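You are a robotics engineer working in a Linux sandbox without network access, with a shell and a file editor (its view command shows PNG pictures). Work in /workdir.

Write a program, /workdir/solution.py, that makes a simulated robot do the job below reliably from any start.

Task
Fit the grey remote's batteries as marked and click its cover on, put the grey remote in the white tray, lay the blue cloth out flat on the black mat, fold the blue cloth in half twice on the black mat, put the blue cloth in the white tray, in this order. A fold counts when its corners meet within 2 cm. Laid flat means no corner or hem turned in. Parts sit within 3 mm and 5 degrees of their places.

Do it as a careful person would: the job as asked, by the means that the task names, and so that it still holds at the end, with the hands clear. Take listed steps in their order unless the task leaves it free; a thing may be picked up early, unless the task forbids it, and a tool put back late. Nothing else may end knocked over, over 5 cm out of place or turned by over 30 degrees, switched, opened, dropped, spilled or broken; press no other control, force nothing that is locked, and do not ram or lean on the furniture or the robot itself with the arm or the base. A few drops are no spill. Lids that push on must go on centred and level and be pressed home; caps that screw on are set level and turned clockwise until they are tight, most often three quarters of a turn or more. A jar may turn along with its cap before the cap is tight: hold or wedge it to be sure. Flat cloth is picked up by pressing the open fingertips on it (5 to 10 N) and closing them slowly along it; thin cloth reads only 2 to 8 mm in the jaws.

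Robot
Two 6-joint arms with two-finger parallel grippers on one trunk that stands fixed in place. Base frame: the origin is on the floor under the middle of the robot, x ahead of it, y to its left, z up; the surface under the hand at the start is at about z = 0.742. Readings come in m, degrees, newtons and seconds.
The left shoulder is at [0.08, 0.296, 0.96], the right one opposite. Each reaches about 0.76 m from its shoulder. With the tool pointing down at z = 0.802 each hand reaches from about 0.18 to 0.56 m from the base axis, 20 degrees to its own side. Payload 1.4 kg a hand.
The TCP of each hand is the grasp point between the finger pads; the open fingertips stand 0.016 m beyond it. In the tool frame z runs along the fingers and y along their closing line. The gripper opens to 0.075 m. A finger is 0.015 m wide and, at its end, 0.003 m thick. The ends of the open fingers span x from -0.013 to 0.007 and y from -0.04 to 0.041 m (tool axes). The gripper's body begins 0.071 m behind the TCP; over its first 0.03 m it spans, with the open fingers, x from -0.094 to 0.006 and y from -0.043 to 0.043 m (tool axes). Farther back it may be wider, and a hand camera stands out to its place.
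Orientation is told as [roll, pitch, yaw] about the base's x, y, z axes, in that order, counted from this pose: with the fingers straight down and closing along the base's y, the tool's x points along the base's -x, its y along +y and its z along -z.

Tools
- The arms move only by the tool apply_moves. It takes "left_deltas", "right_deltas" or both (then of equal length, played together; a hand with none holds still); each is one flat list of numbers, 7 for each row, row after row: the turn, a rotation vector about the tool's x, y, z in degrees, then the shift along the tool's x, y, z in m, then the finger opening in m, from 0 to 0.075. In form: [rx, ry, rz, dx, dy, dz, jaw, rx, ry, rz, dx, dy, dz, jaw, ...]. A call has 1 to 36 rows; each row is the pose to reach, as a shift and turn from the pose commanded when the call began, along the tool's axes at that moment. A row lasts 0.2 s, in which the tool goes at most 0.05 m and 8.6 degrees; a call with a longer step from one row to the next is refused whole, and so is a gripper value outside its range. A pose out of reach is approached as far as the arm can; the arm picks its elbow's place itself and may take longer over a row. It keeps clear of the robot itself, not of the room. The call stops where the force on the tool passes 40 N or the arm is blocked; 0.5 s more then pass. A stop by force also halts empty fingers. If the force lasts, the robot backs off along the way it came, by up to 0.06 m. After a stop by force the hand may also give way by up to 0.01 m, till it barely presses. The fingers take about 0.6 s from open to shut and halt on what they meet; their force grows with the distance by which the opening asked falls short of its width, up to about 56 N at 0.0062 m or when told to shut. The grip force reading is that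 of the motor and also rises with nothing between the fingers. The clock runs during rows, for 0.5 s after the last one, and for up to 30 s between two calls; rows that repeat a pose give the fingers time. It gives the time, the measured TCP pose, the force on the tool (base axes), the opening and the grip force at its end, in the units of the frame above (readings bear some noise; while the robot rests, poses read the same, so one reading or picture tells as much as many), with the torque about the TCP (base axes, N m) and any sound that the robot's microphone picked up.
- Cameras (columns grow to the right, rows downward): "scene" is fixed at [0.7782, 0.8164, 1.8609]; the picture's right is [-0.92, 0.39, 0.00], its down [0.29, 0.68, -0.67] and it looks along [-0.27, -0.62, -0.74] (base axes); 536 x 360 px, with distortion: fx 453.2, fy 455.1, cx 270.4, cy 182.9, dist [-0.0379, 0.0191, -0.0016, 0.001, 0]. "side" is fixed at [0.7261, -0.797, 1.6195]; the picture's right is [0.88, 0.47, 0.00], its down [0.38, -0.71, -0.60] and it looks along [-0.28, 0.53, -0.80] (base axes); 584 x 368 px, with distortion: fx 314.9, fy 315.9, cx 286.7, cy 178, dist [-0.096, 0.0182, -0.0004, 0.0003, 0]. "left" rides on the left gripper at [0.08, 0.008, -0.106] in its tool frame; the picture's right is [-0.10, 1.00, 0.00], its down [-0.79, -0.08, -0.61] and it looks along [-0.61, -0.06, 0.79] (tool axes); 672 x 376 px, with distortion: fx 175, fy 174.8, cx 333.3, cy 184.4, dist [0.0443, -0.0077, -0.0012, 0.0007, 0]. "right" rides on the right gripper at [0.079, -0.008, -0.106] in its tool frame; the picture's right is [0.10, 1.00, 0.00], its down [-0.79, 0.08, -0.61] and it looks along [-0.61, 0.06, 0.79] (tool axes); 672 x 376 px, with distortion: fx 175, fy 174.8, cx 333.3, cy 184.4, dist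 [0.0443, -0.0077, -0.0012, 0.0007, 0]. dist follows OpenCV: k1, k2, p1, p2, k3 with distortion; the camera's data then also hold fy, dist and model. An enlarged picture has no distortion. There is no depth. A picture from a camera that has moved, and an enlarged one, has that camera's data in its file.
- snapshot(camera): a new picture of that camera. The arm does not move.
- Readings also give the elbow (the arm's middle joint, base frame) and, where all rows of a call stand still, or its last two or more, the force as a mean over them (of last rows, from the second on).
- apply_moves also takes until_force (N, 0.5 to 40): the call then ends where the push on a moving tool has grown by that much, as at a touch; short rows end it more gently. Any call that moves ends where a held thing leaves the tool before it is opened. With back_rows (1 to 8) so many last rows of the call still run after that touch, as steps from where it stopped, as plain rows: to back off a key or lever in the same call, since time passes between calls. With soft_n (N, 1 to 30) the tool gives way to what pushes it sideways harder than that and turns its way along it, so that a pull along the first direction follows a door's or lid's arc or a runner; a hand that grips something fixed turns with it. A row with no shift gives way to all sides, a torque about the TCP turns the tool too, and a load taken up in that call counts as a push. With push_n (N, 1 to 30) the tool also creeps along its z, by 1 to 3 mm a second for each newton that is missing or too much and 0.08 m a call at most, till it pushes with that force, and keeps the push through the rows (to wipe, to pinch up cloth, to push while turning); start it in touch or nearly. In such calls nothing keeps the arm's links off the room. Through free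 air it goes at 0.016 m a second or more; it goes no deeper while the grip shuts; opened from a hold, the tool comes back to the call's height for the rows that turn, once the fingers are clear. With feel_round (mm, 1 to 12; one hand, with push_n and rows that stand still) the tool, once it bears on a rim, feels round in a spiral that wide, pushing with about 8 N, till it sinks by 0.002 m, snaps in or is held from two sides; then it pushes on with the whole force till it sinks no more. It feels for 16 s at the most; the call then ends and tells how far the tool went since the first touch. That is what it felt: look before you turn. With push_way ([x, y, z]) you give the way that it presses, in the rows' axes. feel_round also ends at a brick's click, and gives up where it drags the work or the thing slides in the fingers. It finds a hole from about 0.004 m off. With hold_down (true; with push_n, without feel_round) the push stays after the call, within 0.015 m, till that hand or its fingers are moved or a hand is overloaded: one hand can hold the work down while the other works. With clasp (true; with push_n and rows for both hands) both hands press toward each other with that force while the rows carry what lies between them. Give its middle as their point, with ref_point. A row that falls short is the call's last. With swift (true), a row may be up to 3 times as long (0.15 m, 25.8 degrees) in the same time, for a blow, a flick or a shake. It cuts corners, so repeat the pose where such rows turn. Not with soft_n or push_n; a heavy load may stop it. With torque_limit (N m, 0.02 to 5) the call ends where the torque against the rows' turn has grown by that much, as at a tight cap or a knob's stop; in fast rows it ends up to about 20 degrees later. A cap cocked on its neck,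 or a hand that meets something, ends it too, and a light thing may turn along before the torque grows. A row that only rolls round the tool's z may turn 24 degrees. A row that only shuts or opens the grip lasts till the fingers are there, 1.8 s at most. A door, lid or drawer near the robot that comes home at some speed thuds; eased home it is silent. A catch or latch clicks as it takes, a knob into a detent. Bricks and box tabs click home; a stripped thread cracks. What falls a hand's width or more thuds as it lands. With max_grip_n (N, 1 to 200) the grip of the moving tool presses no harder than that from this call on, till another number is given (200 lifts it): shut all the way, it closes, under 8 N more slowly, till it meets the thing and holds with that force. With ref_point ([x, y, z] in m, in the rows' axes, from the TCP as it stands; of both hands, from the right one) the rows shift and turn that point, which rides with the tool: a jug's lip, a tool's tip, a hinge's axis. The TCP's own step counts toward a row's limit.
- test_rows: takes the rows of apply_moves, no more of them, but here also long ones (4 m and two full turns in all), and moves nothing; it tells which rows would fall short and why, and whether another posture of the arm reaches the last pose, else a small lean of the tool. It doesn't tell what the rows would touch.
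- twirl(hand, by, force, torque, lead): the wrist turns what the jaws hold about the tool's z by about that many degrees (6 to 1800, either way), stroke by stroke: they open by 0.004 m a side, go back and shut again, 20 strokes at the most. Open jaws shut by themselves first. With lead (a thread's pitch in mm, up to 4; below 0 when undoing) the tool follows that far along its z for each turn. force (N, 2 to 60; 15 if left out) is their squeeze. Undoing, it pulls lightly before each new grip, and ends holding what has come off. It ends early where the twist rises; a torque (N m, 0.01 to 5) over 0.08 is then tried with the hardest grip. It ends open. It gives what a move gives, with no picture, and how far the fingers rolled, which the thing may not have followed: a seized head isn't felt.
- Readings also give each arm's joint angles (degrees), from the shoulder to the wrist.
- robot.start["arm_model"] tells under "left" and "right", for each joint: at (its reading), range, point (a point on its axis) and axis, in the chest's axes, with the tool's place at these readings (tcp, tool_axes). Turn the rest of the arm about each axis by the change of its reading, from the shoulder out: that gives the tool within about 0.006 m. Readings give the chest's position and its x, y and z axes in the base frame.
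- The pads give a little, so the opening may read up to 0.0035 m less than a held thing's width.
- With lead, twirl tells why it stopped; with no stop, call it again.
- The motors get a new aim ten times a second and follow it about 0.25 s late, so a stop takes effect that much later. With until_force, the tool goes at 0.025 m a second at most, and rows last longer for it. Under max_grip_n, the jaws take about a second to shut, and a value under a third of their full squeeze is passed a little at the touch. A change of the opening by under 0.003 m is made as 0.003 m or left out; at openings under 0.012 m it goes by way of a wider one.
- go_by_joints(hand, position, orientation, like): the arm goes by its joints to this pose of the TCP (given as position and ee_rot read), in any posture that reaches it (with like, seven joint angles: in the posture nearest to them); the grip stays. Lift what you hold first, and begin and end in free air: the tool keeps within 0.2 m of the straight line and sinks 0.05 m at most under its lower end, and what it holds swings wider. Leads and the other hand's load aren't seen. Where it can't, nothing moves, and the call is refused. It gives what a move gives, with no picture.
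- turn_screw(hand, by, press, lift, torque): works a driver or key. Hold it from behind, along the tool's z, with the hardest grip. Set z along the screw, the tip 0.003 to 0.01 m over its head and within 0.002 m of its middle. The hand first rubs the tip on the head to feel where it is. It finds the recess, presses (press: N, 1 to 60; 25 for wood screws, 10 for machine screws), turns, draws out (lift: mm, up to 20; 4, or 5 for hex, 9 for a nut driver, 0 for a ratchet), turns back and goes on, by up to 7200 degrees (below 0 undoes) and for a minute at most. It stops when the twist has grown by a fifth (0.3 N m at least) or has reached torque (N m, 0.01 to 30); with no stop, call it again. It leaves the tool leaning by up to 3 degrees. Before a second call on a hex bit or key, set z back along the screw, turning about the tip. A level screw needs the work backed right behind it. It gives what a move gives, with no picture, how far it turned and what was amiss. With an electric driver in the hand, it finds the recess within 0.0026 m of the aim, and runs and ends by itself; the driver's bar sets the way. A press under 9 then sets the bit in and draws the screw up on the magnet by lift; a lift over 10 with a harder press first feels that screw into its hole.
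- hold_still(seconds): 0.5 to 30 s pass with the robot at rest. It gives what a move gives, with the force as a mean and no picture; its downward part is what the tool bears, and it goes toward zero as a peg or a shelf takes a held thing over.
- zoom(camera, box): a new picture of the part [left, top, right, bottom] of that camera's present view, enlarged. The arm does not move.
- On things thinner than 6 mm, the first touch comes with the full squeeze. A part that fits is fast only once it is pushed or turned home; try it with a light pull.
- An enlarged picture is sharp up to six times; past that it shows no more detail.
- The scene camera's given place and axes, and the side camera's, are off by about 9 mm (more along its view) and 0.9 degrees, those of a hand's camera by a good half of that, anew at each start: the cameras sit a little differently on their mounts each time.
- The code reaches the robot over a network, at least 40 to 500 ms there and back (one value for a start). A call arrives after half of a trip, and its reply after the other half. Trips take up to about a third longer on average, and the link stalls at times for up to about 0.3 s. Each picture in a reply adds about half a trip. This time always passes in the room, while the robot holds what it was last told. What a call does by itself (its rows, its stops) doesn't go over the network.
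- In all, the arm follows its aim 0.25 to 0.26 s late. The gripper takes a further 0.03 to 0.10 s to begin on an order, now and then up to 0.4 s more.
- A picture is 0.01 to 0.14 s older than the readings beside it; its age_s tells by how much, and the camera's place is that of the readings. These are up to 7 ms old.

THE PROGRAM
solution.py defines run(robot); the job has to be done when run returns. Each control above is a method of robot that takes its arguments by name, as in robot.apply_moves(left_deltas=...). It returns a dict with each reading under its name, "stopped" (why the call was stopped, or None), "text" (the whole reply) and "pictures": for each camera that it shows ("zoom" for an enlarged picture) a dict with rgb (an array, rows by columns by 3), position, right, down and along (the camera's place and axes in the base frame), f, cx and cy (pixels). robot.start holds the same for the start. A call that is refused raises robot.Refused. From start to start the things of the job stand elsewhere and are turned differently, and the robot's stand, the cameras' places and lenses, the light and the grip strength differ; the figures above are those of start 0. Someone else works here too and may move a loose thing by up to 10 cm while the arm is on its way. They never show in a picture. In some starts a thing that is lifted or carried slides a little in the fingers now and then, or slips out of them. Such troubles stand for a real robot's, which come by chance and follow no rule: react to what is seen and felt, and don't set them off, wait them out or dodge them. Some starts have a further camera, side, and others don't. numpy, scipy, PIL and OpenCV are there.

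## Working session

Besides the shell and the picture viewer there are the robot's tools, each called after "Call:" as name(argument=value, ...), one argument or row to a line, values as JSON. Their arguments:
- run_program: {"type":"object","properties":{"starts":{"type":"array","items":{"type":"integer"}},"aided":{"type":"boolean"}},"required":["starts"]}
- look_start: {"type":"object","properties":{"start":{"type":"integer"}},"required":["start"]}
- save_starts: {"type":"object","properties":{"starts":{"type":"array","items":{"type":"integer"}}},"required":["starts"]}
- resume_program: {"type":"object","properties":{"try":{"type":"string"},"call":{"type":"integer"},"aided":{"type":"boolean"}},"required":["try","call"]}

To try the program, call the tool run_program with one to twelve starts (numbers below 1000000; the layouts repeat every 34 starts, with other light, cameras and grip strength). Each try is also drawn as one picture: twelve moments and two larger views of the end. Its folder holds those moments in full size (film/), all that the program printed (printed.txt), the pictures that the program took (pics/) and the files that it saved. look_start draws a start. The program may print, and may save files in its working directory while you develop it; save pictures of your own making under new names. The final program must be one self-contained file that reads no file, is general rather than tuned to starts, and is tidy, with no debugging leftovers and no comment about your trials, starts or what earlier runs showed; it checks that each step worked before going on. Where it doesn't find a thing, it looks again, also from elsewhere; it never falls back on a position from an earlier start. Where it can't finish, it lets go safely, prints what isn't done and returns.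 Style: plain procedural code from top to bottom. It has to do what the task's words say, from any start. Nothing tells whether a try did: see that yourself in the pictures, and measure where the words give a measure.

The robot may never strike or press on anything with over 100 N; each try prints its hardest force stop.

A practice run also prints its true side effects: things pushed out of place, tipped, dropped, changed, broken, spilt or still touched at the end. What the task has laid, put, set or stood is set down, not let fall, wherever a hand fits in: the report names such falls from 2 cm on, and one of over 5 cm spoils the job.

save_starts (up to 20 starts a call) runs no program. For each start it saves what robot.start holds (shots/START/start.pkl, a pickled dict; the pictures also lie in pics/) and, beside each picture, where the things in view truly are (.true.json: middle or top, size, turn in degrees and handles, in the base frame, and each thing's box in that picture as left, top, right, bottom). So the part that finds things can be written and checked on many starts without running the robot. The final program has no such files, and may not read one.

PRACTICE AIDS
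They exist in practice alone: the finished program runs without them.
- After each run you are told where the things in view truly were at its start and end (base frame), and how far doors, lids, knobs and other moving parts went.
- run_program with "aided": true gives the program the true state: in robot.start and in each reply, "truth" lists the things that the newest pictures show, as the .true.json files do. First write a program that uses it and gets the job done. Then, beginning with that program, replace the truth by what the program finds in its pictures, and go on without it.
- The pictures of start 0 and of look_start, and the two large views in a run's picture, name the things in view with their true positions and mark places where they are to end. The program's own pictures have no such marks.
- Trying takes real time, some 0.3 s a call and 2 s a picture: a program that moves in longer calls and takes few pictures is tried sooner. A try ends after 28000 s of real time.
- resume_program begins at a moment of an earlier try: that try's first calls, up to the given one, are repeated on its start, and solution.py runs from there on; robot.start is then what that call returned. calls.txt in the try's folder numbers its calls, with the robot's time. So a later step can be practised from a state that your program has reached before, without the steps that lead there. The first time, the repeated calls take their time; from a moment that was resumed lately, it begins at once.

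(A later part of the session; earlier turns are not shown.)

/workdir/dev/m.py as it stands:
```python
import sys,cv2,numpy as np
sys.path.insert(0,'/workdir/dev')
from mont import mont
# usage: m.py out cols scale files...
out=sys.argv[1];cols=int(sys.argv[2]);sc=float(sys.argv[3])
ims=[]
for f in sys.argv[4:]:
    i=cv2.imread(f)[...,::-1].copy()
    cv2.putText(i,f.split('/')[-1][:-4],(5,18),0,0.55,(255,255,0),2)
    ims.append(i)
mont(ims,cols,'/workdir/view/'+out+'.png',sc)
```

```bash
cd /workdir; cat src/60_see.py src/70_hold.py
```

```text
# ---------------------------------------------------------------- seeing the cloth

CLOTH = 0.31  # the length of its sides
BLUE = 0.075  # from this share of blue on, a pixel shows the cloth


def square(middle, half):
    return at_height(middle, MAT_Z) + box_corners((-half, half), (-half, half), [0])


def blue_maps(views, grid):
    return np.array([sample(shades(view, 0.6).blue, project(view, grid)) for view in views])


def footprint(views):
    """The largest patch of the table that every camera which sees it shows as blue; None if there is none."""
    grid = np.dstack([TABLE, np.full(TABLE.shape[:2], MAT_Z + 0.002)])
    maps = blue_maps(views, grid)
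    blue = ~(maps < BLUE).any(0) & (maps > BLUE).any(0) & S.table
    count, labels, stats, _ = cv2.connectedComponentsWithStats(blue.astype(np.uint8))
    if count < 2 or stats[1:, 4].max() * CELL ** 2 < 0.04 * CLOTH ** 2:
        return None
    mask = labels == 1 + stats[1:, 4].argmax()
    contour = max(cv2.findContours(mask.astype(np.uint8), cv2.RETR_EXTERNAL, cv2.CHAIN_APPROX_NONE)[0], key=len)[::-1, 0]
    rim = grid[contour[:, 1], contour[:, 0]]
    rim = (np.roll(rim, 1, 0) + 2 * rim + np.roll(rim, -1, 0)) / 4
    length = np.r_[0, np.cumsum(np.linalg.norm(np.roll(rim, -1, 0) - rim, axis=1))]
    rim = np.column_stack([np.interp(np.arange(0, length[-1], CELL), length[:-1], rim[:, k], period=length[-1]) for k in range(3)])
    depth = cv2.distanceTransform(mask.astype(np.uint8), cv2.DIST_L2, 3)
    return SimpleNamespace(points=grid[mask], core=grid[depth > 0.6 * depth.max()], middle=grid[mask].mean(0), rim=rim,
                           corners=corners_of(rim), area=mask.sum() * CELL ** 2 / CLOTH ** 2)


def corners_of(rim):
    """The places where an outline juts out, counter-clockwise: their tip, inward way, angle and bluntness."""
    ahead, behind = unit(np.roll(rim, -10, 0) - rim), unit(np.roll(rim, 10, 0) - rim)
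    bend = 180 - np.degrees(np.arctan2(np.cross(ahead, behind)[:, 2], (ahead * behind).sum(1))) % 360
    bend += np.linspace(0, 1e-6, len(bend))
    corners = []
    for k in np.flatnonzero(bend > 25):
        if bend[k] == np.take(bend, range(k - 10, k + 11), mode="wrap").max():
            near, far = (np.take(rim, [k + n, k - n], 0, mode="wrap") for n in (4, 18))
            sides = unit(far - near)
            along = np.linalg.lstsq(np.column_stack([sides[0], -sides[1]]), near[1] - near[0], rcond=None)[0]
            corners.append(SimpleNamespace(tip=rim[k], inward=unit((far - rim[k]).sum(0)), blunt=np.linalg.norm(near[0] + along[0] * sides[0] - rim[k]),
                                           angle=np.degrees(np.arccos(np.clip(sides[0] @ sides[1], -1, 1)))))
    return corners


def stand_back():
    """Lift both hands to where their cameras overlook the mat."""
    paths, apart_way = {}, unit(at_height(place(aim("left")) - place(aim("right")), 0))
    for hand in HANDS:
        resync(hand)
        clear = reaching(hand, shift(0.03 * SIDE[hand] * apart_way + max(0.86 - fingertips(hand)[2], 0) * Z) @ aim(hand))
        point = at_height(place(S.mat) + [-0.17, 0.21 * SIDE[hand], 0], 1.03)
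        point = np.clip(point, [0.28, -0.38, 0], [0.34, 0.3, 2])
        overlook = leaning(hand, point, 0.7 * heading(place(S.mat) - point), 12 * unit(at_height(place(S.mat) - point, 0)))
        paths[hand] = swing(hand, *[clear] * reachable(hand, clear, 1), overlook)
    if not follow(paths, {hand: OPEN for hand in HANDS}, pause=2):
        raise Failed("an arm was stopped on its way")


def survey():
    """The cloth's footprint, if it lies on the mat or close to it."""
    stand_back()
    views = [look_closely(name, square(place(S.mat), 0.25)) for name in S.lens]
    cloth = footprint(views)
    draw_survey(cloth, views)
    return cloth if cloth and np.abs(carry(inv(S.mat), cloth.middle)[:2]).max() < 0.2 else None


def find_heap():
    """Find the cloth anywhere on the table, looking from more and more places."""
    for hand in HANDS:
        for pose in [None] + vantage_poses(hand):
            if pose is not None:
                park(OTHER[hand])
                travel(hand, pose, pause=2)
            views = [look(name) for name in S.lens]
            cloth = footprint(views)
            draw_survey(cloth, views)
            if cloth and cloth.area > 0.1:
                return cloth
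    raise Failed("the blue cloth was not found")


def blue_near(hand, guess, reach):
    """The points within reach of `guess` where the hand's camera shows the cloth."""
    steps = np.arange(-reach, reach, 0.001)
    grid = at_height(guess, MAT_Z + 0.002) + box_corners(steps, steps, [0])
    grid = grid[np.linalg.norm((grid - guess)[:, :2], axis=1) < reach]
    view = look_closely(hand, square(guess, reach)); LAST[:] = [view]
    return grid[blue_maps([view], grid)[0] > 0.11]


def tip_of(points, guess, inward):
    """The point near `guess` that juts out farthest against the way `inward`."""
    if len(points) < 50:
        raise Failed("the cloth is not where it was")
    return points[np.argsort(points @ inward + 0.1 * np.linalg.norm(points - guess, axis=1))[:5]].mean(0)


def four_corners(cloth):
    """The corners of the rectangle about the cloth, counter-clockwise from the near left one, and its own tips nearest to them."""
    box = np.insert(cv2.boxPoints(cv2.minAreaRect(cloth.rim[:, :2].astype(np.float32))), 2, cloth.middle[2], 1)
    angles = [(heading(point - cloth.middle) - 90) % 360 for point in box]
    box = box[np.argsort(angles)]
    return box, np.array([cloth.rim[np.linalg.norm(cloth.rim - point, axis=1).argmin()] for point in box])


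def is_rectangle(cloth, long, short, slack):
    """Whether the cloth lies on the mat as a rectangle with about these sides."""
    box, tips = four_corners(cloth)
    sides = np.linalg.norm(tips - np.roll(tips, 1, 0), axis=1)
    sides = np.roll(sides, int(sides[1] + sides[3] > sides[0] + sides[2]))
    fill = cloth.area * CLOTH ** 2 / cv2.contourArea(tips[:, :2].astype(np.float32))
    DBG('  rect', np.round(sides * 1000), 'fill %.2f' % fill, 'box', np.round(np.linalg.norm(box - tips, axis=1) * 1000))
    on_mat = np.abs(carry(inv(S.mat), cloth.rim)[:, :2]).max() < MAT_SIZE / 2
    return on_mat and np.abs(sides - [long, short] * 2).max() < slack and abs(fill - 1) < slack / short + 0.02


def is_folded(cloth, times):
    """Whether the cloth lies on the mat, flat or folded in half once or twice."""
    if cloth is None or abs(cloth.area * 2 ** times - 1) > 0.2:
        return False
    if times:
        return is_rectangle(cloth, CLOTH / times, CLOTH / 2, 0.025)
    sharp = [corner for corner in cloth.corners if abs(corner.angle - 90) < 14 and corner.blunt < 0.007]
    return is_rectangle(cloth, CLOTH, CLOTH, 0.018) and len(sharp) == 4


# ---------------------------------------------------------------- handling the cloth

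OUTSIDE = 0.009  # to scoop up a hem, one fingertip comes down this far outside it and the other on the cloth
LAYER = 0.0015  # the height that each further layer adds under a fingertip
LENGTH = 0.285  # the cloth hangs this far down from two hands that hold its hem


def tips_of(pose):
    return carry(pose, [0, 0, TIP])


def swung(pose, tilt):
    """A pose turned about its fingertips, so that they point along `tilt` by as many degrees more as it is long."""
    return shift(tips_of(pose)) @ twist(np.cross(tilt, Z)) @ shift(-tips_of(pose)) @ pose


def reaching(hand, pose, margin=2):
    """A pose swung outward as far as the arm's reach demands."""
    out = unit(at_height(tips_of(pose) - SHOULDER[hand], 0))
    enough = next((lean for lean in range(0, 121, 8) if room(hand, swung(pose, lean * out)) > margin), 0)
    options = (swung(pose, lean * out) for lean in range(max(enough - 7, 0), enough + 1))
    return next((option for option in options if room(hand, option) > margin), pose)


def leaning(hand, point, yaw, tilt=np.zeros(3)):
    """The pose with the fingertips at a point, as near to this yaw and tilt as the arm can."""
    azimuth = heading(point - SHOULDER[hand])
    return reaching(hand, swung(by_tips(tool(point, azimuth + np.clip(wrap(yaw - azimuth), -100, 100))), tilt), 5)


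def arms_apart(poses):
    return apart(*(np.vstack(balls(hand, joints_for(hand, pose))) for hand, pose in poses.items()))


def pinch_pose(hand, point, yaw):
    """The most upright pose of this yaw with both fingertips on the table about a point; None if there is none."""
    if abs(wrap(yaw - heading(point - SHOULDER[hand]))) < 110:
        for lean in sorted(range(-20, 55, 5), key=abs):
            pose = by_tips(tool(at_height(point, MAT_Z) + 0.007 * abs(np.sin(np.radians(lean))) * (Z + way(yaw)), yaw, lean))
            if reachable(hand, pose, 5):
                return pose
    return None


def scoop_at(corner, yaw, depth=0.031, opening=0.04, layers=1):
    """A way to take a corner: the fingers close along `inward`, on a line that passes `depth` behind its tip."""
    inward = way(yaw + 90) * np.copysign(1, way(yaw + 90) @ corner.inward)
    return SimpleNamespace(tip=corner.tip, behind=corner.inward, yaw=yaw, inward=inward, depth=depth, opening=opening, layers=layers)


def scoop_pose(hand, points, scoop):
    through = scoop.tip + scoop.depth * scoop.behind
    ahead, aside = (points - through) @ scoop.inward, (points - through) @ way(scoop.yaw)
    hem = ahead[(np.abs(aside) < 0.009) & (ahead > -scoop.depth - 0.015)].min(initial=0)
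    return pinch_pose(hand, through + (hem - OUTSIDE + scoop.opening / 2) * scoop.inward, scoop.yaw)


def check_holds(done):
    if min(gap(hand) for hand in S.holds) < 0.0008:
        raise Failed("the cloth slipped out of the fingers")
    if not done:
        raise Failed("an arm was stopped while it led the cloth")


def nip(hand, pose, opening, inward=np.zeros(3), layers=1):
    """Press the open fingertips on the table, close them slowly along it and lift what they have caught a little.

    The finger on the side `inward` pins the layers where it is, and the hand rolls so that the other one stays down
    on the table and takes them all along. Returns where the fingertips met, or None if they are empty."""
    def closed_to(jaw, up=0.0):
        roll = np.degrees(np.arctan(P.t * (layers - 1) / max(jaw + 0.003, 0.012)))
        return reaching(hand, shift(inward * (opening - jaw) / 2 + up * Z) @ swung(pose, roll * inward))

    glide(hand, closed_to(opening, 0.06), opening)
    go(hand, closed_to(opening, 0.012), step=0.012, pause=1)
    settle(hand, closed_to(opening, 0.012), 0.002, 2, 0.004)
    if np.linalg.norm((tips_of(now(hand)) - tips_of(pose))[:2]) > 0.012:
        raise Failed(f"the {hand} hand cannot get at the cloth")
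    go(hand, closed_to(opening, -0.003), step=0.005, pause=1); peek(hand)
    press(hand, 8)
    push = bearing(hand, S.link[hand], (P.b if layers > 1 else P.b1) * inward - 8 * Z) - joints_for(hand, closed_to(opening))
    for _ in range(3):
        jaws = [*np.arange(gap(hand) - 0.005, 0.008, -0.005), 0]
        if play({hand: [joints_for(hand, closed_to(jaw)) + push for jaw in jaws]}, {hand: jaws}, max_grip_n=200):
            break
    grip(hand, 0, max_grip_n=45); off = (place(now(hand)) - place(closed_to(0))) * 1000
    met = tips_of(now(hand))
    press(hand, 0)
    go(hand, closed_to(0, 0.012), step=0.006)
    resync(hand); peek(hand); DBG('  nip', hand, opening, 'gap', gap(hand), 'in %.0f up %.0f' % (off @ inward, off[2]))
    return met if gap(hand) > 0.0008 else None


def above(hand, pose, subject, height=0.075):
    """A pose above a pinch from which the camera also sees the point `subject`."""
    backward = unit(at_height(pose[:3, 0], 0))
    return reaching(hand, shift(height * Z + max((subject - tips_of(pose)) @ backward - 0.012, 0) * backward) @ pose)


def take(hand, cloth, scoop, leeway=0.035):
    """Scoop up a corner, after a close look at where it lies by now. Returns how wide a hem the fingers hold."""
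    points = cloth.points
    for _ in range(3):
        pose = scoop_pose(hand, points, scoop)
        if pose is None:
            break
        rise(hand, MAT_Z + 0.07)
        travel(hand, above(hand, pose, scoop.tip), scoop.opening, pause=1)
        points = blue_near(hand, scoop.tip, 0.04 + scoop.depth)
        tip = tip_of(points[np.linalg.norm(points - scoop.tip, axis=1) < 0.05], scoop.tip, scoop.behind); PEEK[0] and mark(LAST[0], [scoop.tip, tip])
        if np.linalg.norm(tip - scoop.tip) > leeway:
            raise Failed("the cloth has moved")
        scoop.tip = tip
        pose = scoop_pose(hand, points, scoop)
        met = None if pose is None else nip(hand, pose, scoop.opening, scoop.inward, scoop.layers)
        if met is not None:
            S.holds.append(hand)
            return (met - tips_of(pose)) @ scoop.inward + scoop.opening / 2 - OUTSIDE
        scoop.opening, scoop.depth, leeway = min(scoop.opening + 0.01, OPEN), scoop.depth + 0.004, 0.04
    raise Failed("the cloth could not be pinched")


def station(point, height, facing, span=0.0, roll=0.0):
    """Where the cloth is held up: across the way `facing`, with the hands `span` apart and their tips swung that way by `roll`."""
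    return np.r_[at_height(point, MAT_Z + height), facing, span, roll]


def hold_poses(row, hands):
    """The poses of the holding hands at a station. Two hands lean away from each other when they are close."""
    middle, facing, span, roll = row[:3], *row[3:]
    poses = {}
    for hand in hands:
        across = SIDE[hand] * way(facing + 90) * (len(hands) - 1)
        yaw = facing + 90 * SIDE[hand] * (1 if len(hands) == 1 else -1)
        for less in np.arange(roll, -1, -4):
            poses[hand] = leaning(hand, middle + across * span / 2, yaw, less * way(facing) - across * np.interp(span, (0.12, 0.27), (42, 0)))
            if reachable(hand, poses[hand]):
                break
    return poses


def start_leading(height, least_x=0.0):
    """Bring the holding hands into their carrying attitudes, at a height above where they stand."""
    tips = np.array([fingertips(hand) for hand in HANDS if hand in S.holds])
    facing = heading(tips[0] - tips[-1]) - 90 if len(tips) > 1 else heading(aim(S.holds[0])[:3, 1]) - 90 - 90 * SIDE[S.holds[0]]
    S.station = station(np.maximum(tips.mean(0), [least_x, -1, 0]), height, wrap(facing), 0.95 * np.linalg.norm(tips[0] - tips[-1]))
    done = follow(together({hand: swing(hand, pose, step=0.02) for hand, pose in hold_poses(S.station, S.holds).items()}))
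    check_holds(done)


def lead(*stations, step=0.025, pause=0):
    """Lead the held cloth through stations."""
    paths, start = {hand: [] for hand in S.holds}, S.station
    for goal in stations:
        goal = np.r_[goal[:3], start[3] + wrap(goal[3] - start[3]), goal[4:]]
        count = int(np.linalg.norm((goal - start) * [1, 1, 1, 0.004, 1, 0.002]) / step) + 1
        for row in np.linspace(start, goal, count + 1)[1:]:
            for hand, pose in hold_poses(row, S.holds).items():
                paths[hand] += track(hand, [pose])
        start = goal
    S.station = start
    check_holds(follow(paths, pause=pause))


def measured_span():
    return np.linalg.norm(tips_of(now("left")) - tips_of(now("right")))


def stretch():
    """Draw the hands apart till the cloth holds them back, and return the span at which it is just taut."""
    for span in np.arange(S.station[4] + 0.015, 0.43, 0.018):
        lead(np.r_[S.station[:4], span, 0], pause=1)
        if measured_span() < span - 0.012:
            break
    DBG('   span', round(measured_span(), 3))
    return measured_span() - 0.004


def let_go(backward=1):
    """Open the fingers a little and draw them off, away from the cloth, so that the hem unrolls."""
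    back = -backward * way(S.station[3])
    ways = [hold_poses(np.r_[S.station[:3] + far * back + up * Z, S.station[3:5], part * S.station[5]], S.holds)
            for far, up, part in ((0.015, 0.012, 1), (0.02, 0.06, 0.5))]
    hands, S.holds = S.holds, []
    play({hand: [S.command[hand]] * 2 for hand in hands}, {hand: max(gap(hand) + 0.012, 0.016) for hand in hands})
    follow(together({hand: swing(hand, *(poses[hand] for poses in ways), step=0.012) for hand in hands}))


def give_up_holds():
    """After a mishap: lower what is still held onto the mat, let go and lift the hands clear."""
    S.holds = [hand for hand in S.holds if gap(hand) > 0.0008]
    try:
        height = max([fingertips(hand)[2] - MAT_Z for hand in S.holds], default=0)
        if height > 0.04:
            for hand in set(HANDS) - set(S.holds):
                rise(hand, 0.9)
                park(hand)
            start_leading(height)
            lead(station(work_middle(), height, *S.station[3:5]), station(work_middle(), 0.03, *S.station[3:5]))
    except Failed as trouble:
        print(trouble)
    S.holds = []
    play({hand: [S.command[hand]] * 2 for hand in HANDS}, {hand: 0.04 for hand in HANDS})
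    for hand in sorted(HANDS, key=lambda hand: -fingertips(hand)[2]):
        rise(hand, 0.8)


def pat(hand, point, yaw):
    """Press the cloth down with the closed fingertips."""
    pose = pinch_pose(hand, point, yaw)
    if pose is not None:
        rise(hand, MAT_Z + 0.06)
        glide(hand, reaching(hand, shift(0, 0, 0.06) @ pose), 0)
        go(hand, pose, step=0.008, pause=1)
        press(hand, 14)
        press(hand, 0)
        rise(hand, MAT_Z + 0.06)
        resync(hand)
```

```bash
cd /workdir; cat src/75_spread.py src/80_cloth.py src/90_run.py dev/full.py dev/dbg.py
```

```text
# ---------------------------------------------------------------- spreading the cloth

def work_middle():
    """Where the cloth is laid: on the mat, a little toward where both arms reach best."""
    return at_height(place(S.mat) + np.clip([0.48, -0.06, 0] - place(S.mat), [-0.035, -0.03, 0], [0.045, 0.03, 0]), MAT_Z)


def near_edge():
    return work_middle() - CLOTH / 2 * X


def trail(hand, length):
    """Hang the cloth up from one hand, and lay this length of it across the mat, toward that hand's side."""
    side, height = SIDE[hand], max(length + 0.08, 0.34)
    start = np.array([min(work_middle()[0], 0.48), np.clip(S.mat[1, 3] + 0.015 - side * length / 2, -0.27, 0.25), 0])
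    end = start + side * length * Y
    start_leading(0.06)
    lead(station(np.clip(S.station[:3], [0.42, -1, 0], [0.6, 1, 2]), height - 0.08, S.station[3]),
         station(start, height, -90 * side), step=0.035, pause=2); scene(start + 0.95 * Z, 0.3)
    lead(station(start, length + 0.05, -90 * side), station(end - side * 0.06 * Y, 0.08, -90 * side),
         station(end, 0.014, -90 * side, 0, 30), step=0.022)
    let_go()


def fetch_heap():
    """Grab the cloth in its midst wherever it lies, and bring it onto the mat."""
    cloth = find_heap()
    for _ in range(3):
        hand = "left" if cloth.middle[1] > -0.02 else "right"
        park(OTHER[hand])
        points = cloth.core[np.argsort(np.linalg.norm(cloth.core - SHOULDER[hand], axis=1))]
        poses = (pinch_pose(hand, point, heading(point - SHOULDER[hand])) for point in points[len(points) // 3::-25])
        pose = first((pose for pose in poses if pose is not None), "the cloth is out of reach")
        rise(hand, 0.88)
        travel(hand, above(hand, pose, tips_of(pose), 0.13), 0.05, pause=1)
        before, cloth = cloth, footprint([look(name) for name in (*S.fixed, hand)])
        if cloth is None:
            break
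        if np.linalg.norm(cloth.middle - before.middle) < 0.025:
            if nip(hand, pose, 0.05) is None:
                break
            S.holds.append(hand)
            return trail(hand, 0.17)
    raise Failed("the cloth could not be grabbed")


def doubt(corner):
    """How unlike one of the cloth's own corners, lying free, a corner of its outline is."""
    tray = np.abs(carry(inv(S.place["tray"]), corner.tip)[:2]) - THINGS["tray"].half
    return max(corner.angle - 100, 0) / 25 + max(corner.blunt - 0.005, 0) / 0.008 + S.dice.normal(0, 0.15) + 99 * (tray.max() < 0.025)


def scoops(hand, cloth, corner, yaws):
    """The scoops at a corner that the hand can do, with their poses and how far each is from the first yaw and from upright."""
    for yaw in yaws:
        scoop = scoop_at(corner, yaw)
        pose = scoop_pose(hand, cloth.points, scoop)
        if pose is not None:
            yield scoop, pose, abs(yaw - yaws[0]) / 90 + (1 + pose[2, 2]) * 2


def draw_out(cloth):
    """Hang the cloth up by its sharpest corner and lay it down again, so that its folds fall open."""
    options = [(doubt(corner) - 8 * np.linalg.norm(corner.tip - cloth.middle) + strain / 2, hand, scoop)
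               for corner in cloth.corners for hand in HANDS
               for scoop, _, strain in scoops(hand, cloth, corner, heading(corner.tip - SHOULDER[hand]) + np.array([0, 30, -30, 60, -60, 90, -90]))
               if way(scoop.yaw - 90 * SIDE[hand]) @ corner.inward > 0.5]
    if not options:
        return fetch_heap()
    _, hand, scoop = min(options, key=lambda option: option[0]); DBG('draw out', hand, [c.tip is scoop.tip for c in cloth.corners].index(True), round(scoop.yaw), round(_, 2))
    park(OTHER[hand])
    take(hand, cloth, scoop)
    trail(hand, 0.34)


def make_room(hand, pose, scoop, other_pose, other_scoop):
    """Where a hand that has pinched can wait, so that the other one gets at its corner, and the trouble of it; or None."""
    away = unit(at_height(tips_of(pose) - tips_of(other_pose), 0))
    short = max(0.24 - np.linalg.norm(tips_of(pose) - tips_of(other_pose)), 0)
    others = other_pose, above(OTHER[hand], other_pose, other_scoop.tip)
    for lean, drawn in ((0, 0), (30, 0), (30, short)):
        wait = leaning(hand, tips_of(pose) + drawn * away + (0.012 + lean / 2500) * Z, scoop.yaw, -lean * away)
        if reachable(hand, wait) and all(arms_apart({hand: wait, OTHER[hand]: other}) > 0.045 for other in others):
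            return lean / 150 + 4 * drawn + 9 * max(0.28 - tips_of(wait)[0], 0), hand, wait
    return None


def best_pair(cloth, stale):
    """A plan for taking the two corners that most likely end a hem, and its cost."""
    doubts = [doubt(corner) + 1.2 * any(np.linalg.norm((corner.tip - point)[:2]) < 0.06 for point in stale) for corner in cloth.corners]
    pairs = []
    for (left, a), (right, b) in permutations(zip(cloth.corners, doubts), 2):
        length, facing = np.linalg.norm(left.tip - right.tip), wrap(heading(left.tip - right.tip) - 90)
        beyond = ((cloth.points - left.tip) @ way(facing) > 0).mean()
        if 0.12 < length < 0.36 and abs(facing) < 110:
            pairs.append((a + b + min(max(0.29 - length, 0) / 0.07, 1) + max(length - 0.32, 0) / 0.02 + 3 * min(beyond, 1 - beyond)
                          + abs(facing) / 200 + 0.3 * (beyond < 0.5), left, right, facing))
    best = SimpleNamespace(cost=4, scoops=None)
    for cost, left, right, facing in sorted(pairs, key=lambda pair: pair[0]):
        carried = station(np.maximum((left.tip + right.tip) / 2, [0.33, -1, 0]), 0.09, facing, max(np.linalg.norm(left.tip - right.tip) - 0.04, 0.2))
        if cost > best.cost or not arms_apart(hold_poses(carried, HANDS)) > 0.035:
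            continue
        ways = [list(scoops(hand, cloth, corner, facing - SIDE[hand] * np.array([90, 70, 110, 45, 20, 0, -25])))
                for hand, corner in zip(HANDS, (left, right))]
        for (a, pose_a, strain_a), (b, pose_b, strain_b) in sorted(product(*ways), key=lambda both: both[0][2] + both[1][2]):
            total = cost + (strain_a + strain_b) / 2
            if total > best.cost:
                break
            for trouble, hand, wait in filter(None, (make_room("left", pose_a, a, pose_b, b), make_room("right", pose_b, b, pose_a, a))):
                if total + trouble < best.cost:
                    best = SimpleNamespace(cost=total + trouble, scoops={"left": a, "right": b}, first=hand, wait=wait)
    return best if best.scoops else None


def hang_up(point):
    """Lift the cloth that both hands hold clear of the mat, and return the span at which it is taut."""
    start_leading(0.09, 0.33)
    lead(station(point, LENGTH + 0.05, 0, S.station[4]))
    return stretch()


def lay_out(cloth, pair):
    """Hang the cloth up from both hands and lay it down, on that side of them on which it lay. Returns where they let go."""
    left, right = (pair.scoops[hand].tip for hand in HANDS)
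    toward = 1 if np.cross(right - left, cloth.middle - left)[2] > 0 else -1
    park(OTHER[pair.first])
    take(pair.first, cloth, pair.scoops[pair.first])
    check_holds(follow({pair.first: swing(pair.first, pair.wait, step=0.015)}))
    take(OTHER[pair.first], cloth, pair.scoops[OTHER[pair.first]], 0.045)
    span = hang_up(work_middle()); scene(work_middle() + 0.2 * Z, 0.3); DBG('   toward', toward)
    end = work_middle() - toward * (CLOTH / 2 - 0.018) * X
    lead(station(end + toward * 0.3 * X, LENGTH + 0.05, 0, span), pause=1)
    lead(*(station(end + toward * along * X, height, 0, span, roll * (toward > 0)) for along, height, roll in
           ((0.3, LENGTH + 0.005, 0), (0.05, 0.06, 20), (0, 0.008, 40))), step=0.018, pause=1)
    points = [fingertips(hand) for hand in HANDS]
    let_go(toward)
    return points


def spread_further(cloth):
    """One move toward a flat cloth. Where two hands have gained nothing for a while, it is drawn out anew by one."""
    memo = S.spreading
    memo.stalls, memo.area = (0, cloth.area) if cloth and cloth.area > memo.area + 0.04 else (memo.stalls + 1, memo.area)
    pair = cloth and memo.stalls < (4 if memo.area > 0.8 else 2) and best_pair(cloth, memo.stale)
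    if pair:
        DBG('pair', round(pair.cost, 2), pair.first, [([c.tip is s.tip for c in cloth.corners].index(True), round(s.yaw)) for s in pair.scoops.values()], 'stalls', memo.stalls)
        memo.stale = lay_out(cloth, pair)
        return
    forget_spreading()
    if cloth:
        draw_out(cloth)
    else:
        fetch_heap()


def forget_spreading():
    S.spreading = SimpleNamespace(stale=[], area=0, stalls=0)


# ---------------------------------------------------------------- folding and stowing the cloth

def near_corners(cloth):
    """The cloth's near left and near right corner, and the way across the edge between them, into the cloth."""
    left, right = four_corners(cloth)[1][:2]
    inward = np.cross(Z, unit(right - left))
    return [SimpleNamespace(tip=tip, inward=unit(inward + unit(other - tip))) for tip, other in ((left, right), (right, left))], inward


def fold_once(cloth):
    """Hang the cloth up by its near hem, lay its lower half down away from the robot and bring the hem back over it."""
    corners, inward = near_corners(cloth)
    hems = [take(hand, cloth, scoop_at(corner, heading(inward) - 90 * SIDE[hand])) for hand, corner in zip(HANDS, corners)]; tc('taken')
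    near = work_middle()
    near[0] = max(S.mat[0, 3] - 0.17, 0.33)
    span = hang_up(near - 0.04 * X); tc('hung')
    for _ in range(3):
        lead(*(station(near + along * X, height, 0, span) for along, height in
               ((-0.04, LENGTH + 0.04), (-0.04, LENGTH + 0.013), (0.235, 0.108), (0.26, 0.088))), step=0.018)
        lead(station(near + 0.16 * X, 0.122, 0, span), station(near + 0.075 * X, 0.06, 0, span), step=0.015, pause=1); tc('draped')
        tips = []
        for hand in HANDS:
            guess = near + 0.01 * X + SIDE[hand] * CLOTH / 2 * Y
            tips.append(tip_of(blue_near(hand, guess, 0.065), guess, way(-SIDE[hand] * 45))); mark(LAST[0], [guess, tips[-1]])
        DBG('  bottom', np.round(np.array(tips)[:, :2] * 1000).tolist(), np.round(hems, 3))
        if np.linalg.norm(tips[0] - tips[1]) > CLOTH - 0.02 and abs(tips[0][0] - tips[1][0]) < 0.025:
            break
        lead(station(near + 0.1 * X, LENGTH + 0.04, 0, span))
    else:
        raise Failed("the cloth's lower corners do not come to lie flat")
    left, right = (tip + (hem - 0.002) * X for tip, hem in zip(tips, hems))
    middle, facing = (left + right) / 2, heading(left - right) - 90
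    lead(station(middle, 0.03, facing, span, 40), station(middle, 0.008, facing, span, 40), step=0.012, pause=1); tc('placed')
    let_go()


def fold_again(cloth):
    """Scoop up both layers by the near left corner, and turn the left half over like a page."""
    (left, right), inward = near_corners(cloth)
    across = np.cross(inward, Z)
    park("left")
    hem = take("right", cloth, scoop_at(left, heading(inward), P.d2, P.o2, 2), 0.015); tc('taken')
    start, facing = fingertips("right"), heading(-across)
    end = start + ((right.tip - start) @ across - hem + 0.008) * across
    DBG('  hem', round(hem, 3))
    S.station = station(start, 0.012, facing)
    arc = [station(start + (end - start) * (1 - np.cos(np.radians(angle))) / 2, 0.014 + P.h * np.sin(np.radians(angle)), facing, 0,
                   np.interp(angle, (0, 80, 130, 180), (0, 80, 80, 52))) for angle in np.linspace(13, 180, 14)]
    lead(*arc[:7], step=0.02); scene(cloth.middle + 0.05 * Z)
    lead(*arc[7:], step=0.02, pause=1); tc('placed'); peek('right')
    let_go()


def stow_cloth(cloth):
    """Hang the folded cloth up by its open side, all layers in one pinch, and lay it into the tray beside the remote."""
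    tray = find_tray()
    (_, corner), inward = near_corners(cloth)
    hem = take("right", cloth, scoop_at(corner, heading(inward), P.d3, P.o3, 4), 0.015); tc('taken')
    aside = CLOTH / 4 - (fingertips("right") - corner.tip) @ inward
    S.station = station(fingertips("right"), 0.012, heading(inward) + 90)
    lead(station(cloth.middle - aside * inward, 0.19, S.station[3]))
    for _ in range(3):
        tray = S.place["tray"]
        facing = 90 + wrap(yaw_of(tray), 180)
        middle = carry(tray, [-0.03, 0, 0]) + aside * way(facing + 90)
        lead(station(middle, 0.19, facing), pause=1); tc('carried'); scene(S.station[:3] - 0.1 * Z)
        if not tray_has_moved():
            break
    length = CLOTH / 2 - hem
    end = middle - (CLOTH / 4 - hem) * way(facing)
    lead(station(end + length * way(facing), length + 0.04, facing), station(end + length * way(facing), length + 0.012, facing),
         station(end + 0.03 * way(facing), 0.07, facing, 0, 25), station(end, 0.016, facing, 0, 25), step=0.012, pause=1); tc('placed'); scene(middle)
    let_go(); tc('off')
    pat("right", end + 0.005 * way(facing), facing - 90)
    pat("right", end + (CLOTH / 4 - aside - 0.014) * way(facing + 90) - (hem - 0.016) * way(facing), facing - 90); tc('patted')
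    rise("right", 0.9)
    park("right"); scene(middle, 0.14)


# ---------------------------------------------------------------- the job

def do_cloth():
    """Spread, fold and stow the cloth. Its outline tells after each move how far the job has really come."""
    S.holds, S.dice = [], np.random.default_rng(0)
    forget_spreading()
    folds, repeats = -1, 0
    for _ in range(P.n):
        try:
            cloth, before = survey(), folds; tc('  now')
            folds = next((times for times in (folds + 1, folds) if 0 <= times <= 2 and is_folded(cloth, times)), -1)
            repeats = repeats + 1 if folds == before >= 0 else 0
            PEEK[0] = folds >= 0; folds != before and save_state('fold%d_%d' % (folds, S.robot.calls))
            if folds < 0 or repeats > 2:
                folds = -1
                spread_further(cloth)
            else:
                forget_spreading()
                (fold_once, fold_again, stow_cloth)[folds](cloth)
                if folds == 2:
                    return
        except Failed as trouble:
            print(f"{trouble}; trying again"); DBG('MISHAP', trouble)
            give_up_holds()
    raise Failed("too many mishaps")


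def run(robot):
    begin(robot)
    S.place, S.filled, S.load = {}, [], None
    get_bearings(); save_state('cal')
    S.table = table_cells(look_over())
    attempt(read_slots)
    for slot in (1, -1):
        attempt(fit_part, "battery", slot)
    attempt(fit_part, "cover", 0)
    attempt(stow_remote); PEEK[0] = False; save_state('stowed')
    do_cloth(); save_state('end')
P=SimpleNamespace(d2=.055,o2=.04,d3=.055,o3=.05,h=.1,t=.0015,b=5.5,b1=3,n=13)
_run=run
@guard
def run(robot): _run(Spy(robot))
# ---- development helpers
import pickle, time, os, sys, traceback
np.set_printoptions(precision=4,suppress=True,linewidth=170)
T0=time.time()
def DBG(*a):
    with open('log.txt','a') as f: print('[%5.0f|%4.0f]'%(S.reading['t'],time.time()-T0),*a,file=f)
def save_state(name):
    pickle.dump({k:v for k,v in S.__dict__.items() if k not in('robot',)},open(name+'.pkl','wb'))
    DBG('STATE',name,'call',S.robot.calls)
class Spy:
    def __init__(s,robot,calls=0): s.r=robot;s.calls=calls;s.start=robot.start;s.Refused=robot.Refused;s.last=robot.start;s.truth={}; s.keep(robot.start)
    def keep(s,r):
        for n in {t['name'] for t in r.get('truth',[])}: s.truth[n]=[t for t in r['truth'] if t['name']==n]
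    def __getattr__(s,n):
        def f(**k):
            s.calls+=1;r=getattr(s.r,n)(**k);s.last=r;s.keep(r)
            if n not in('snapshot','zoom','test_rows'):
                ex=[l for l in r['text'].split('\n') if not l.startswith(('t:','left_','right_','chest','left joints','right joints','stops so far'))]
                tag=' '.join(ex)
                for a,b in(('would meet the other arm','MEET'),('held thing left','left tool'),('was blocked','blocked')):
                    if a in tag and 'leant' not in tag: tag=b
                if ex and tag!=s.__dict__.get('tag'): DBG('   >>',s.calls,tag)
                s.tag=tag
            return r
        return f
def load_state(robot,path,calls):
    S.__dict__.update(pickle.load(open(path,'rb')));S.robot=Spy(robot,calls)
def truth(name): return S.robot.truth.get(name)
def show(h,tag=''):
    a,n=aim(h),now(h);r=S.reading
    DBG(tag,h,'p',place(n),'err',np.round((place(n)-place(a))*1000,1),np.round(twist_of(n@inv(a)),1),'F',r[h+'_contact_force'],'gap',gap(h),r[h+'_finger_force'],'q',np.round(S.motor[h]))
def keep(view,name):
    pickle.dump(view,open(name+'.view','wb'));cv2.imwrite(name+'.png',view.rgb[...,::-1]);return view
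def guard(f):
    def run(robot):
        try: f(robot)
        except Exception: DBG(traceback.format_exc())
    return run
def W(p):
    m=truth('black mat')[0]['top']; return carry(S.mat@turn(2,wrap(-yaw_of(S.mat),90)+yaw_of(S.mat))@shift(-np.array(m)),p)
def tcorners(): return W(np.array(truth('blue cloth')[0]['own_corners']))
def tcloth(tag=''):
    c=truth('blue cloth')[0];DBG(tag,'cloth',np.round(tcorners(),3).tolist(),'open',c['lies_open'],'top',c['top_z'])
def shot(name,cam,centre,half=0.22):
    v=look_closely(cam,np.array(centre)+box_corners(*[(-half*.7,half*.7)]*3));return keep(v,name)
def overlay(view,things,name=None):
    im=view.rgb[...,::-1].copy()
    for pose,pieces in things:
        for piece in pieces:
            for p in silhouette(view,pose,piece,4)[1]:
                if np.isfinite(p).all(): cv2.circle(im,tuple(np.round(p).astype(int).tolist()),0,(0,255,255),-1)
    if name: cv2.imwrite(name+'.png',im)
    return im
NK=[0]
def keep_fit(view,things):
    NK[0]+=1;overlay(view,[(p,THINGS[n].pieces) for p,n in things],'f%02d'%NK[0])
    pickle.dump((SimpleNamespace(**{k:v for k,v in view.__dict__.items() if k!='shades'}),things),open('f%02d.view'%NK[0],'wb'))
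def tparts():
    look('scene');r=truth('grey remote')[0];R=shift(r['centre'])@turn(2,r['yaw']+180)@shift(0,0,-.011)
    DBG('TRUE',[(n[:3],np.round(carry(inv(R),t['centre'])*1000).tolist(),round(wrap(t['yaw']-r['yaw']+180)),t['tilt']) for n in('red battery','battery cover') for t in truth(n) or []])
def save_state(name):
    pickle.dump({k:v for k,v in S.__dict__.items() if k not in('robot','views')},open(name+'.pkl','wb'))
    DBG('STATE',name,'call',S.robot.calls)
def rec(tag,goal):
    h=S.load.hand;DBG('  ',tag,np.round(place(inv(S.place['remote']@shift(place(goal)))@now(h)@S.load.held)*1000,1),S.reading[h+'_contact_force'])
def tparts():
    if not S.robot.truth: return
    look('scene');r=truth('grey remote')[0];R=shift(r['centre'])@turn(2,r['yaw']+180)@shift(0,0,-.011)
    DBG('TRUE',[(n[:3],np.round(carry(inv(R),t['centre'])*1000).tolist(),round(wrap(t['yaw']-r['yaw']+180)),t['tilt']) for n in('red battery','battery cover') for t in truth(n) or []])
NP=[0]
def pic(im,kind):
    NP[0]+=1;cv2.imwrite('%s%03d.png'%(kind,NP[0]),im);return NP[0]
def mark(view,points):
    im=view.rgb[...,::-1].copy()
    for p,c in zip(points,((0,255,255),(0,0,255),(0,255,0),(255,0,255))):
        if p is not None and np.isfinite(project(view,np.array([p]))).all(): cv2.circle(im,tuple(np.round(project(view,np.array([p]))[0]).astype(int).tolist()),4,c,-1)
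    pic(im,'m')
PEEK=[True]
def peek(hand):
    if PEEK[0]: mark(look_closely(hand,carry(now(hand),box_corners((-0.035,0.035),(-0.04,0.04),(TIP,)))),carry(now(hand),box_corners((0,),(-gap(hand)/2,gap(hand)/2),(TIP,))))
def draw_survey(cloth,views):
    m=place(S.mat) if cloth is None or np.abs(cloth.middle-place(S.mat))[:2].max()<.2 else cloth.middle
    c=.0014;st=np.arange(.27,-.27,-c);g=np.stack(np.broadcast_arrays(m[0]+st[:,None],m[1]+st[None],MAT_Z+.002),-1)
    tops=[np.stack([sample(v.rgb[...,k].astype(np.float32),project(v,g)) for k in(2,1,0)],-1) for v in views]
    im=np.nan_to_num(tops[[v.name for v in views].index('scene')]).astype(np.uint8)
    px=lambda p:(int(round((m[1]+.27-p[1])/c)),int(round((m[0]+.27-p[0])/c)))
    t=truth('blue cloth')
    if t:
        for p in tcorners(): cv2.circle(im,px(p),5,(0,0,255),1)
    if cloth:
        for p in cloth.rim[::2]: cv2.circle(im,px(p),0,(255,255,255),-1)
        for k,v in enumerate(cloth.corners): cv2.circle(im,px(v.tip),2,(0,255,255),-1);cv2.putText(im,str(k),px(v.tip-.02*v.inward+[-.005,.005,0]),0,.45,(0,255,255),1)
        cv2.putText(im,'%.2f'%cloth.area+(' (%.2f)'%t[0]['lies_open'] if t else ''),(5,im.shape[0]-8),0,.6,(255,255,255),1)
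    n=pic(im,'s');pickle.dump((cloth,tcorners() if t else None,t,S.mat,[SimpleNamespace(**{k:v for k,v in w.__dict__.items() if k!='shades'}) for w in views]),open('s%03d.sv'%n,'wb'))
    if cloth: DBG('SURVEY',n,'area %.2f'%cloth.area,[(k,round(v.angle),round(v.blunt*1000)) for k,v in enumerate(cloth.corners)])
def tc(tag):
    if not S.robot.truth: return
    look('scene');p=tcorners();c=truth('blue cloth')[0]
    DBG(tag,np.round(p*1000-[0,0,742]).astype(int).tolist(),'open',c['lies_open'],'top',round(c['top_z']*1000-742),'d',sorted(round(np.linalg.norm(p[i]-p[j])*1000) for i in range(4) for j in range(i)))
def old_state(robot,path,calls):
    load_state(robot,path,calls);S.tint={n:np.ones(3,np.float32) for n in S.lens};S.heard=[];S.holds=[]
    for n in S.lens: learn_tint(look(n))
    S.table=within(S.mat,.3,.5)
LAST=[]
def scene(c,h=.16):
    if PEEK[0]: pic(shot('x','scene',c,h).rgb[...,::-1],'m')
```

```bash
cd /workdir; sed -n 150,240p src/20_motion.py; cat dev/v.sh dev/l.sh dev/b.sh
```

```text
def together(paths):
    """Joint paths drawn out to the same length."""
    count = max(len(path) for path in paths.values())
    parts = np.arange(1, count + 1) / count
    return {hand: list(np.column_stack([np.interp(parts * len(path), range(len(path) + 1), angles) for angles in np.transpose([S.goal[hand], *path])]))
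            for hand, path in paths.items()}


def travel(hand, pose, jaw=None, pause=0):
    """Swing to a pose through free air."""
    resync(hand)
    if not follow({hand: swing(hand, pose)}, None if jaw is None else {hand: jaw}, pause):
        raise Failed(f"the {hand} arm was stopped on its way")


def glide(hand, pose, jaw=None, pause=0, **options):
    """Like travel, but with the tool on a straight line, bent outward where the robot itself is in the way."""
    resync(hand)
    path, start = swing(hand, pose), place(aim(hand))
    for k, q in enumerate(path[:-1]):
        station = moved_to(true_pose(hand, q), start + (place(pose) - start) * (k + 1) / len(path))
        options_here = (shift(out, 0, out / 3) @ station for out in np.arange(0, 0.09, 0.015))
        path[k] = next((joints_for(hand, option) for option in options_here if reachable(hand, option, 1)), q)
    if not follow({hand: path}, None if jaw is None else {hand: jaw}, pause, **options):
        raise Failed(f"the {hand} hand was stopped on its way")


def fingertips(hand):
    return carry(aim(hand), [0, 0, TIP])


def rise(hand, height, jaw=None):
    """Lift the fingertips to at least this height, giving way toward the shoulder at the end of the reach."""
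    start = aim(hand)
    up = max(height - fingertips(hand)[2], 0)
    inward = unit(at_height(SHOULDER[hand] - place(start), 0))
    for back in np.arange(0, 0.12, 0.01):
        pose = shift(up * Z + back * inward) @ start
        if room(hand, pose) > 1.5:
            return go(hand, pose, jaw=jaw, step=0.025) if up else True
    return False


def press(hand, force):
    """Push down with this force where the fingertips now stand; 0 eases the push off."""
    S.goal[hand] = S.link[hand].copy()
    start, end = S.command[hand], bearing(hand, S.link[hand], -force * Z)
    return play({hand: [start + (end - start) * part for part in (0.25, 0.5, 0.75, 1, 1)]})


def settle(hand, pose, within=0.001, tries=6, height=0.0028):
    """Edge the tool to a nearby pose. The heavy joints move in jerks, so the wrist takes out the last millimetres."""
    for _ in range(tries):
        q, off = S.link[hand], place(pose) - place(now(hand))
        turned = twist_of(pose @ inv(now(hand)))
        if np.hypot(*off[:2]) < within and abs(off[2]) < height and np.linalg.norm(turned) < 1.5:
            return True
        if np.hypot(*off[:2]) > 0.004 or abs(off[2]) > height or np.linalg.norm(turned[:2]) > 1.5:
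            step = track(hand, [pose])[0] - q
            step[np.abs(step) < [0.1, 0.25, 0.25, 0.15, 0.15, 0.3]] = 0
        else:
            tcp, points, axes = chain(hand, q)
            effect = np.column_stack([np.cross(axes, place(tcp) - points)[:, :2], axes[:, 2] * 0.03])[3:]
            step = np.r_[0, 0, 0, np.degrees(np.linalg.solve(effect.T, [*off[:2], np.radians(turned[2]) * 0.03]))]
            step[np.abs(step) < [0, 0, 0, 0.08, 0.08, 0.3]] = 0
        sign, lag = np.sign(step), S.command[hand] - q
        lead = sign * np.maximum(sign * lag, 0.7 * np.abs(friction(hand, q, step > 0)))
        S.goal[hand] = q + step
        if not play({hand: [np.where(sign, q + 0.9 * step + lead, S.command[hand])] * 2}):
            return False
    return False


def begin(robot):
    S.__dict__.clear()
    S.robot, S.heard, S.unsure = robot, [], set(HANDS)
    S.motor, S.link, S.lens, S.mount, S.fixed, S.tint = {}, {}, {}, {}, {}, {}
    S.errors = {hand: ERROR_MEAN.copy() for hand in HANDS}
    note(robot.start)
    S.jaw = {hand: min(gap(hand), OPEN) for hand in HANDS}
    S.goal = {hand: S.link[hand].copy() for hand in HANDS}
    S.command = {hand: S.motor[hand].copy() for hand in HANDS}
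    for name, picture in robot.start["pictures"].items():
        S.lens[name], S.tint[name] = lens_of(picture), np.ones(3, np.float32)
        if name in HANDS:
            S.mount[name] = inv(read_pose(name)) @ given_pose(picture)
        else:
            S.fixed[name] = given_pose(picture)


#!/bin/bash
# v.sh glob cols scale : log + montage of last run(s)
cd /workdir; date; N=$(ls -d runs/*|tail -1|cut -c1-8); for R in $(ls -d $N*); do echo $R; cat $R/log.txt | cut -c1-${W:-220} | tail -${T:-60}; done
if [ -n "$1" ]; then python3 dev/m.py a ${2:-3} ${3:-0.8} $(ls $N*/$1.png | grep -v film.png); fi
#!/bin/bash
# l.sh [regex of lines to keep] : filtered logs of last run
cd /workdir; date; N=$(ls -d runs/*|tail -1|cut -c1-8); for R in $(ls -d $N*); do echo "== $R"; grep -E "${1:-.}" $R/log.txt | grep -v -E '^ *(File|try: f)|~~|\^\^' | sed -E 's/^\[ *([0-9]+)\|[ 0-9]+\]/\1/; s/np.float(32|64)//g; s/ +/ /g; s/\.0\b//g' | cut -c1-${W:-150} | tail -${T:-80}; done
#!/bin/bash
cd /workdir; cat "$@" > solution.py; python3 -m py_compile solution.py
```

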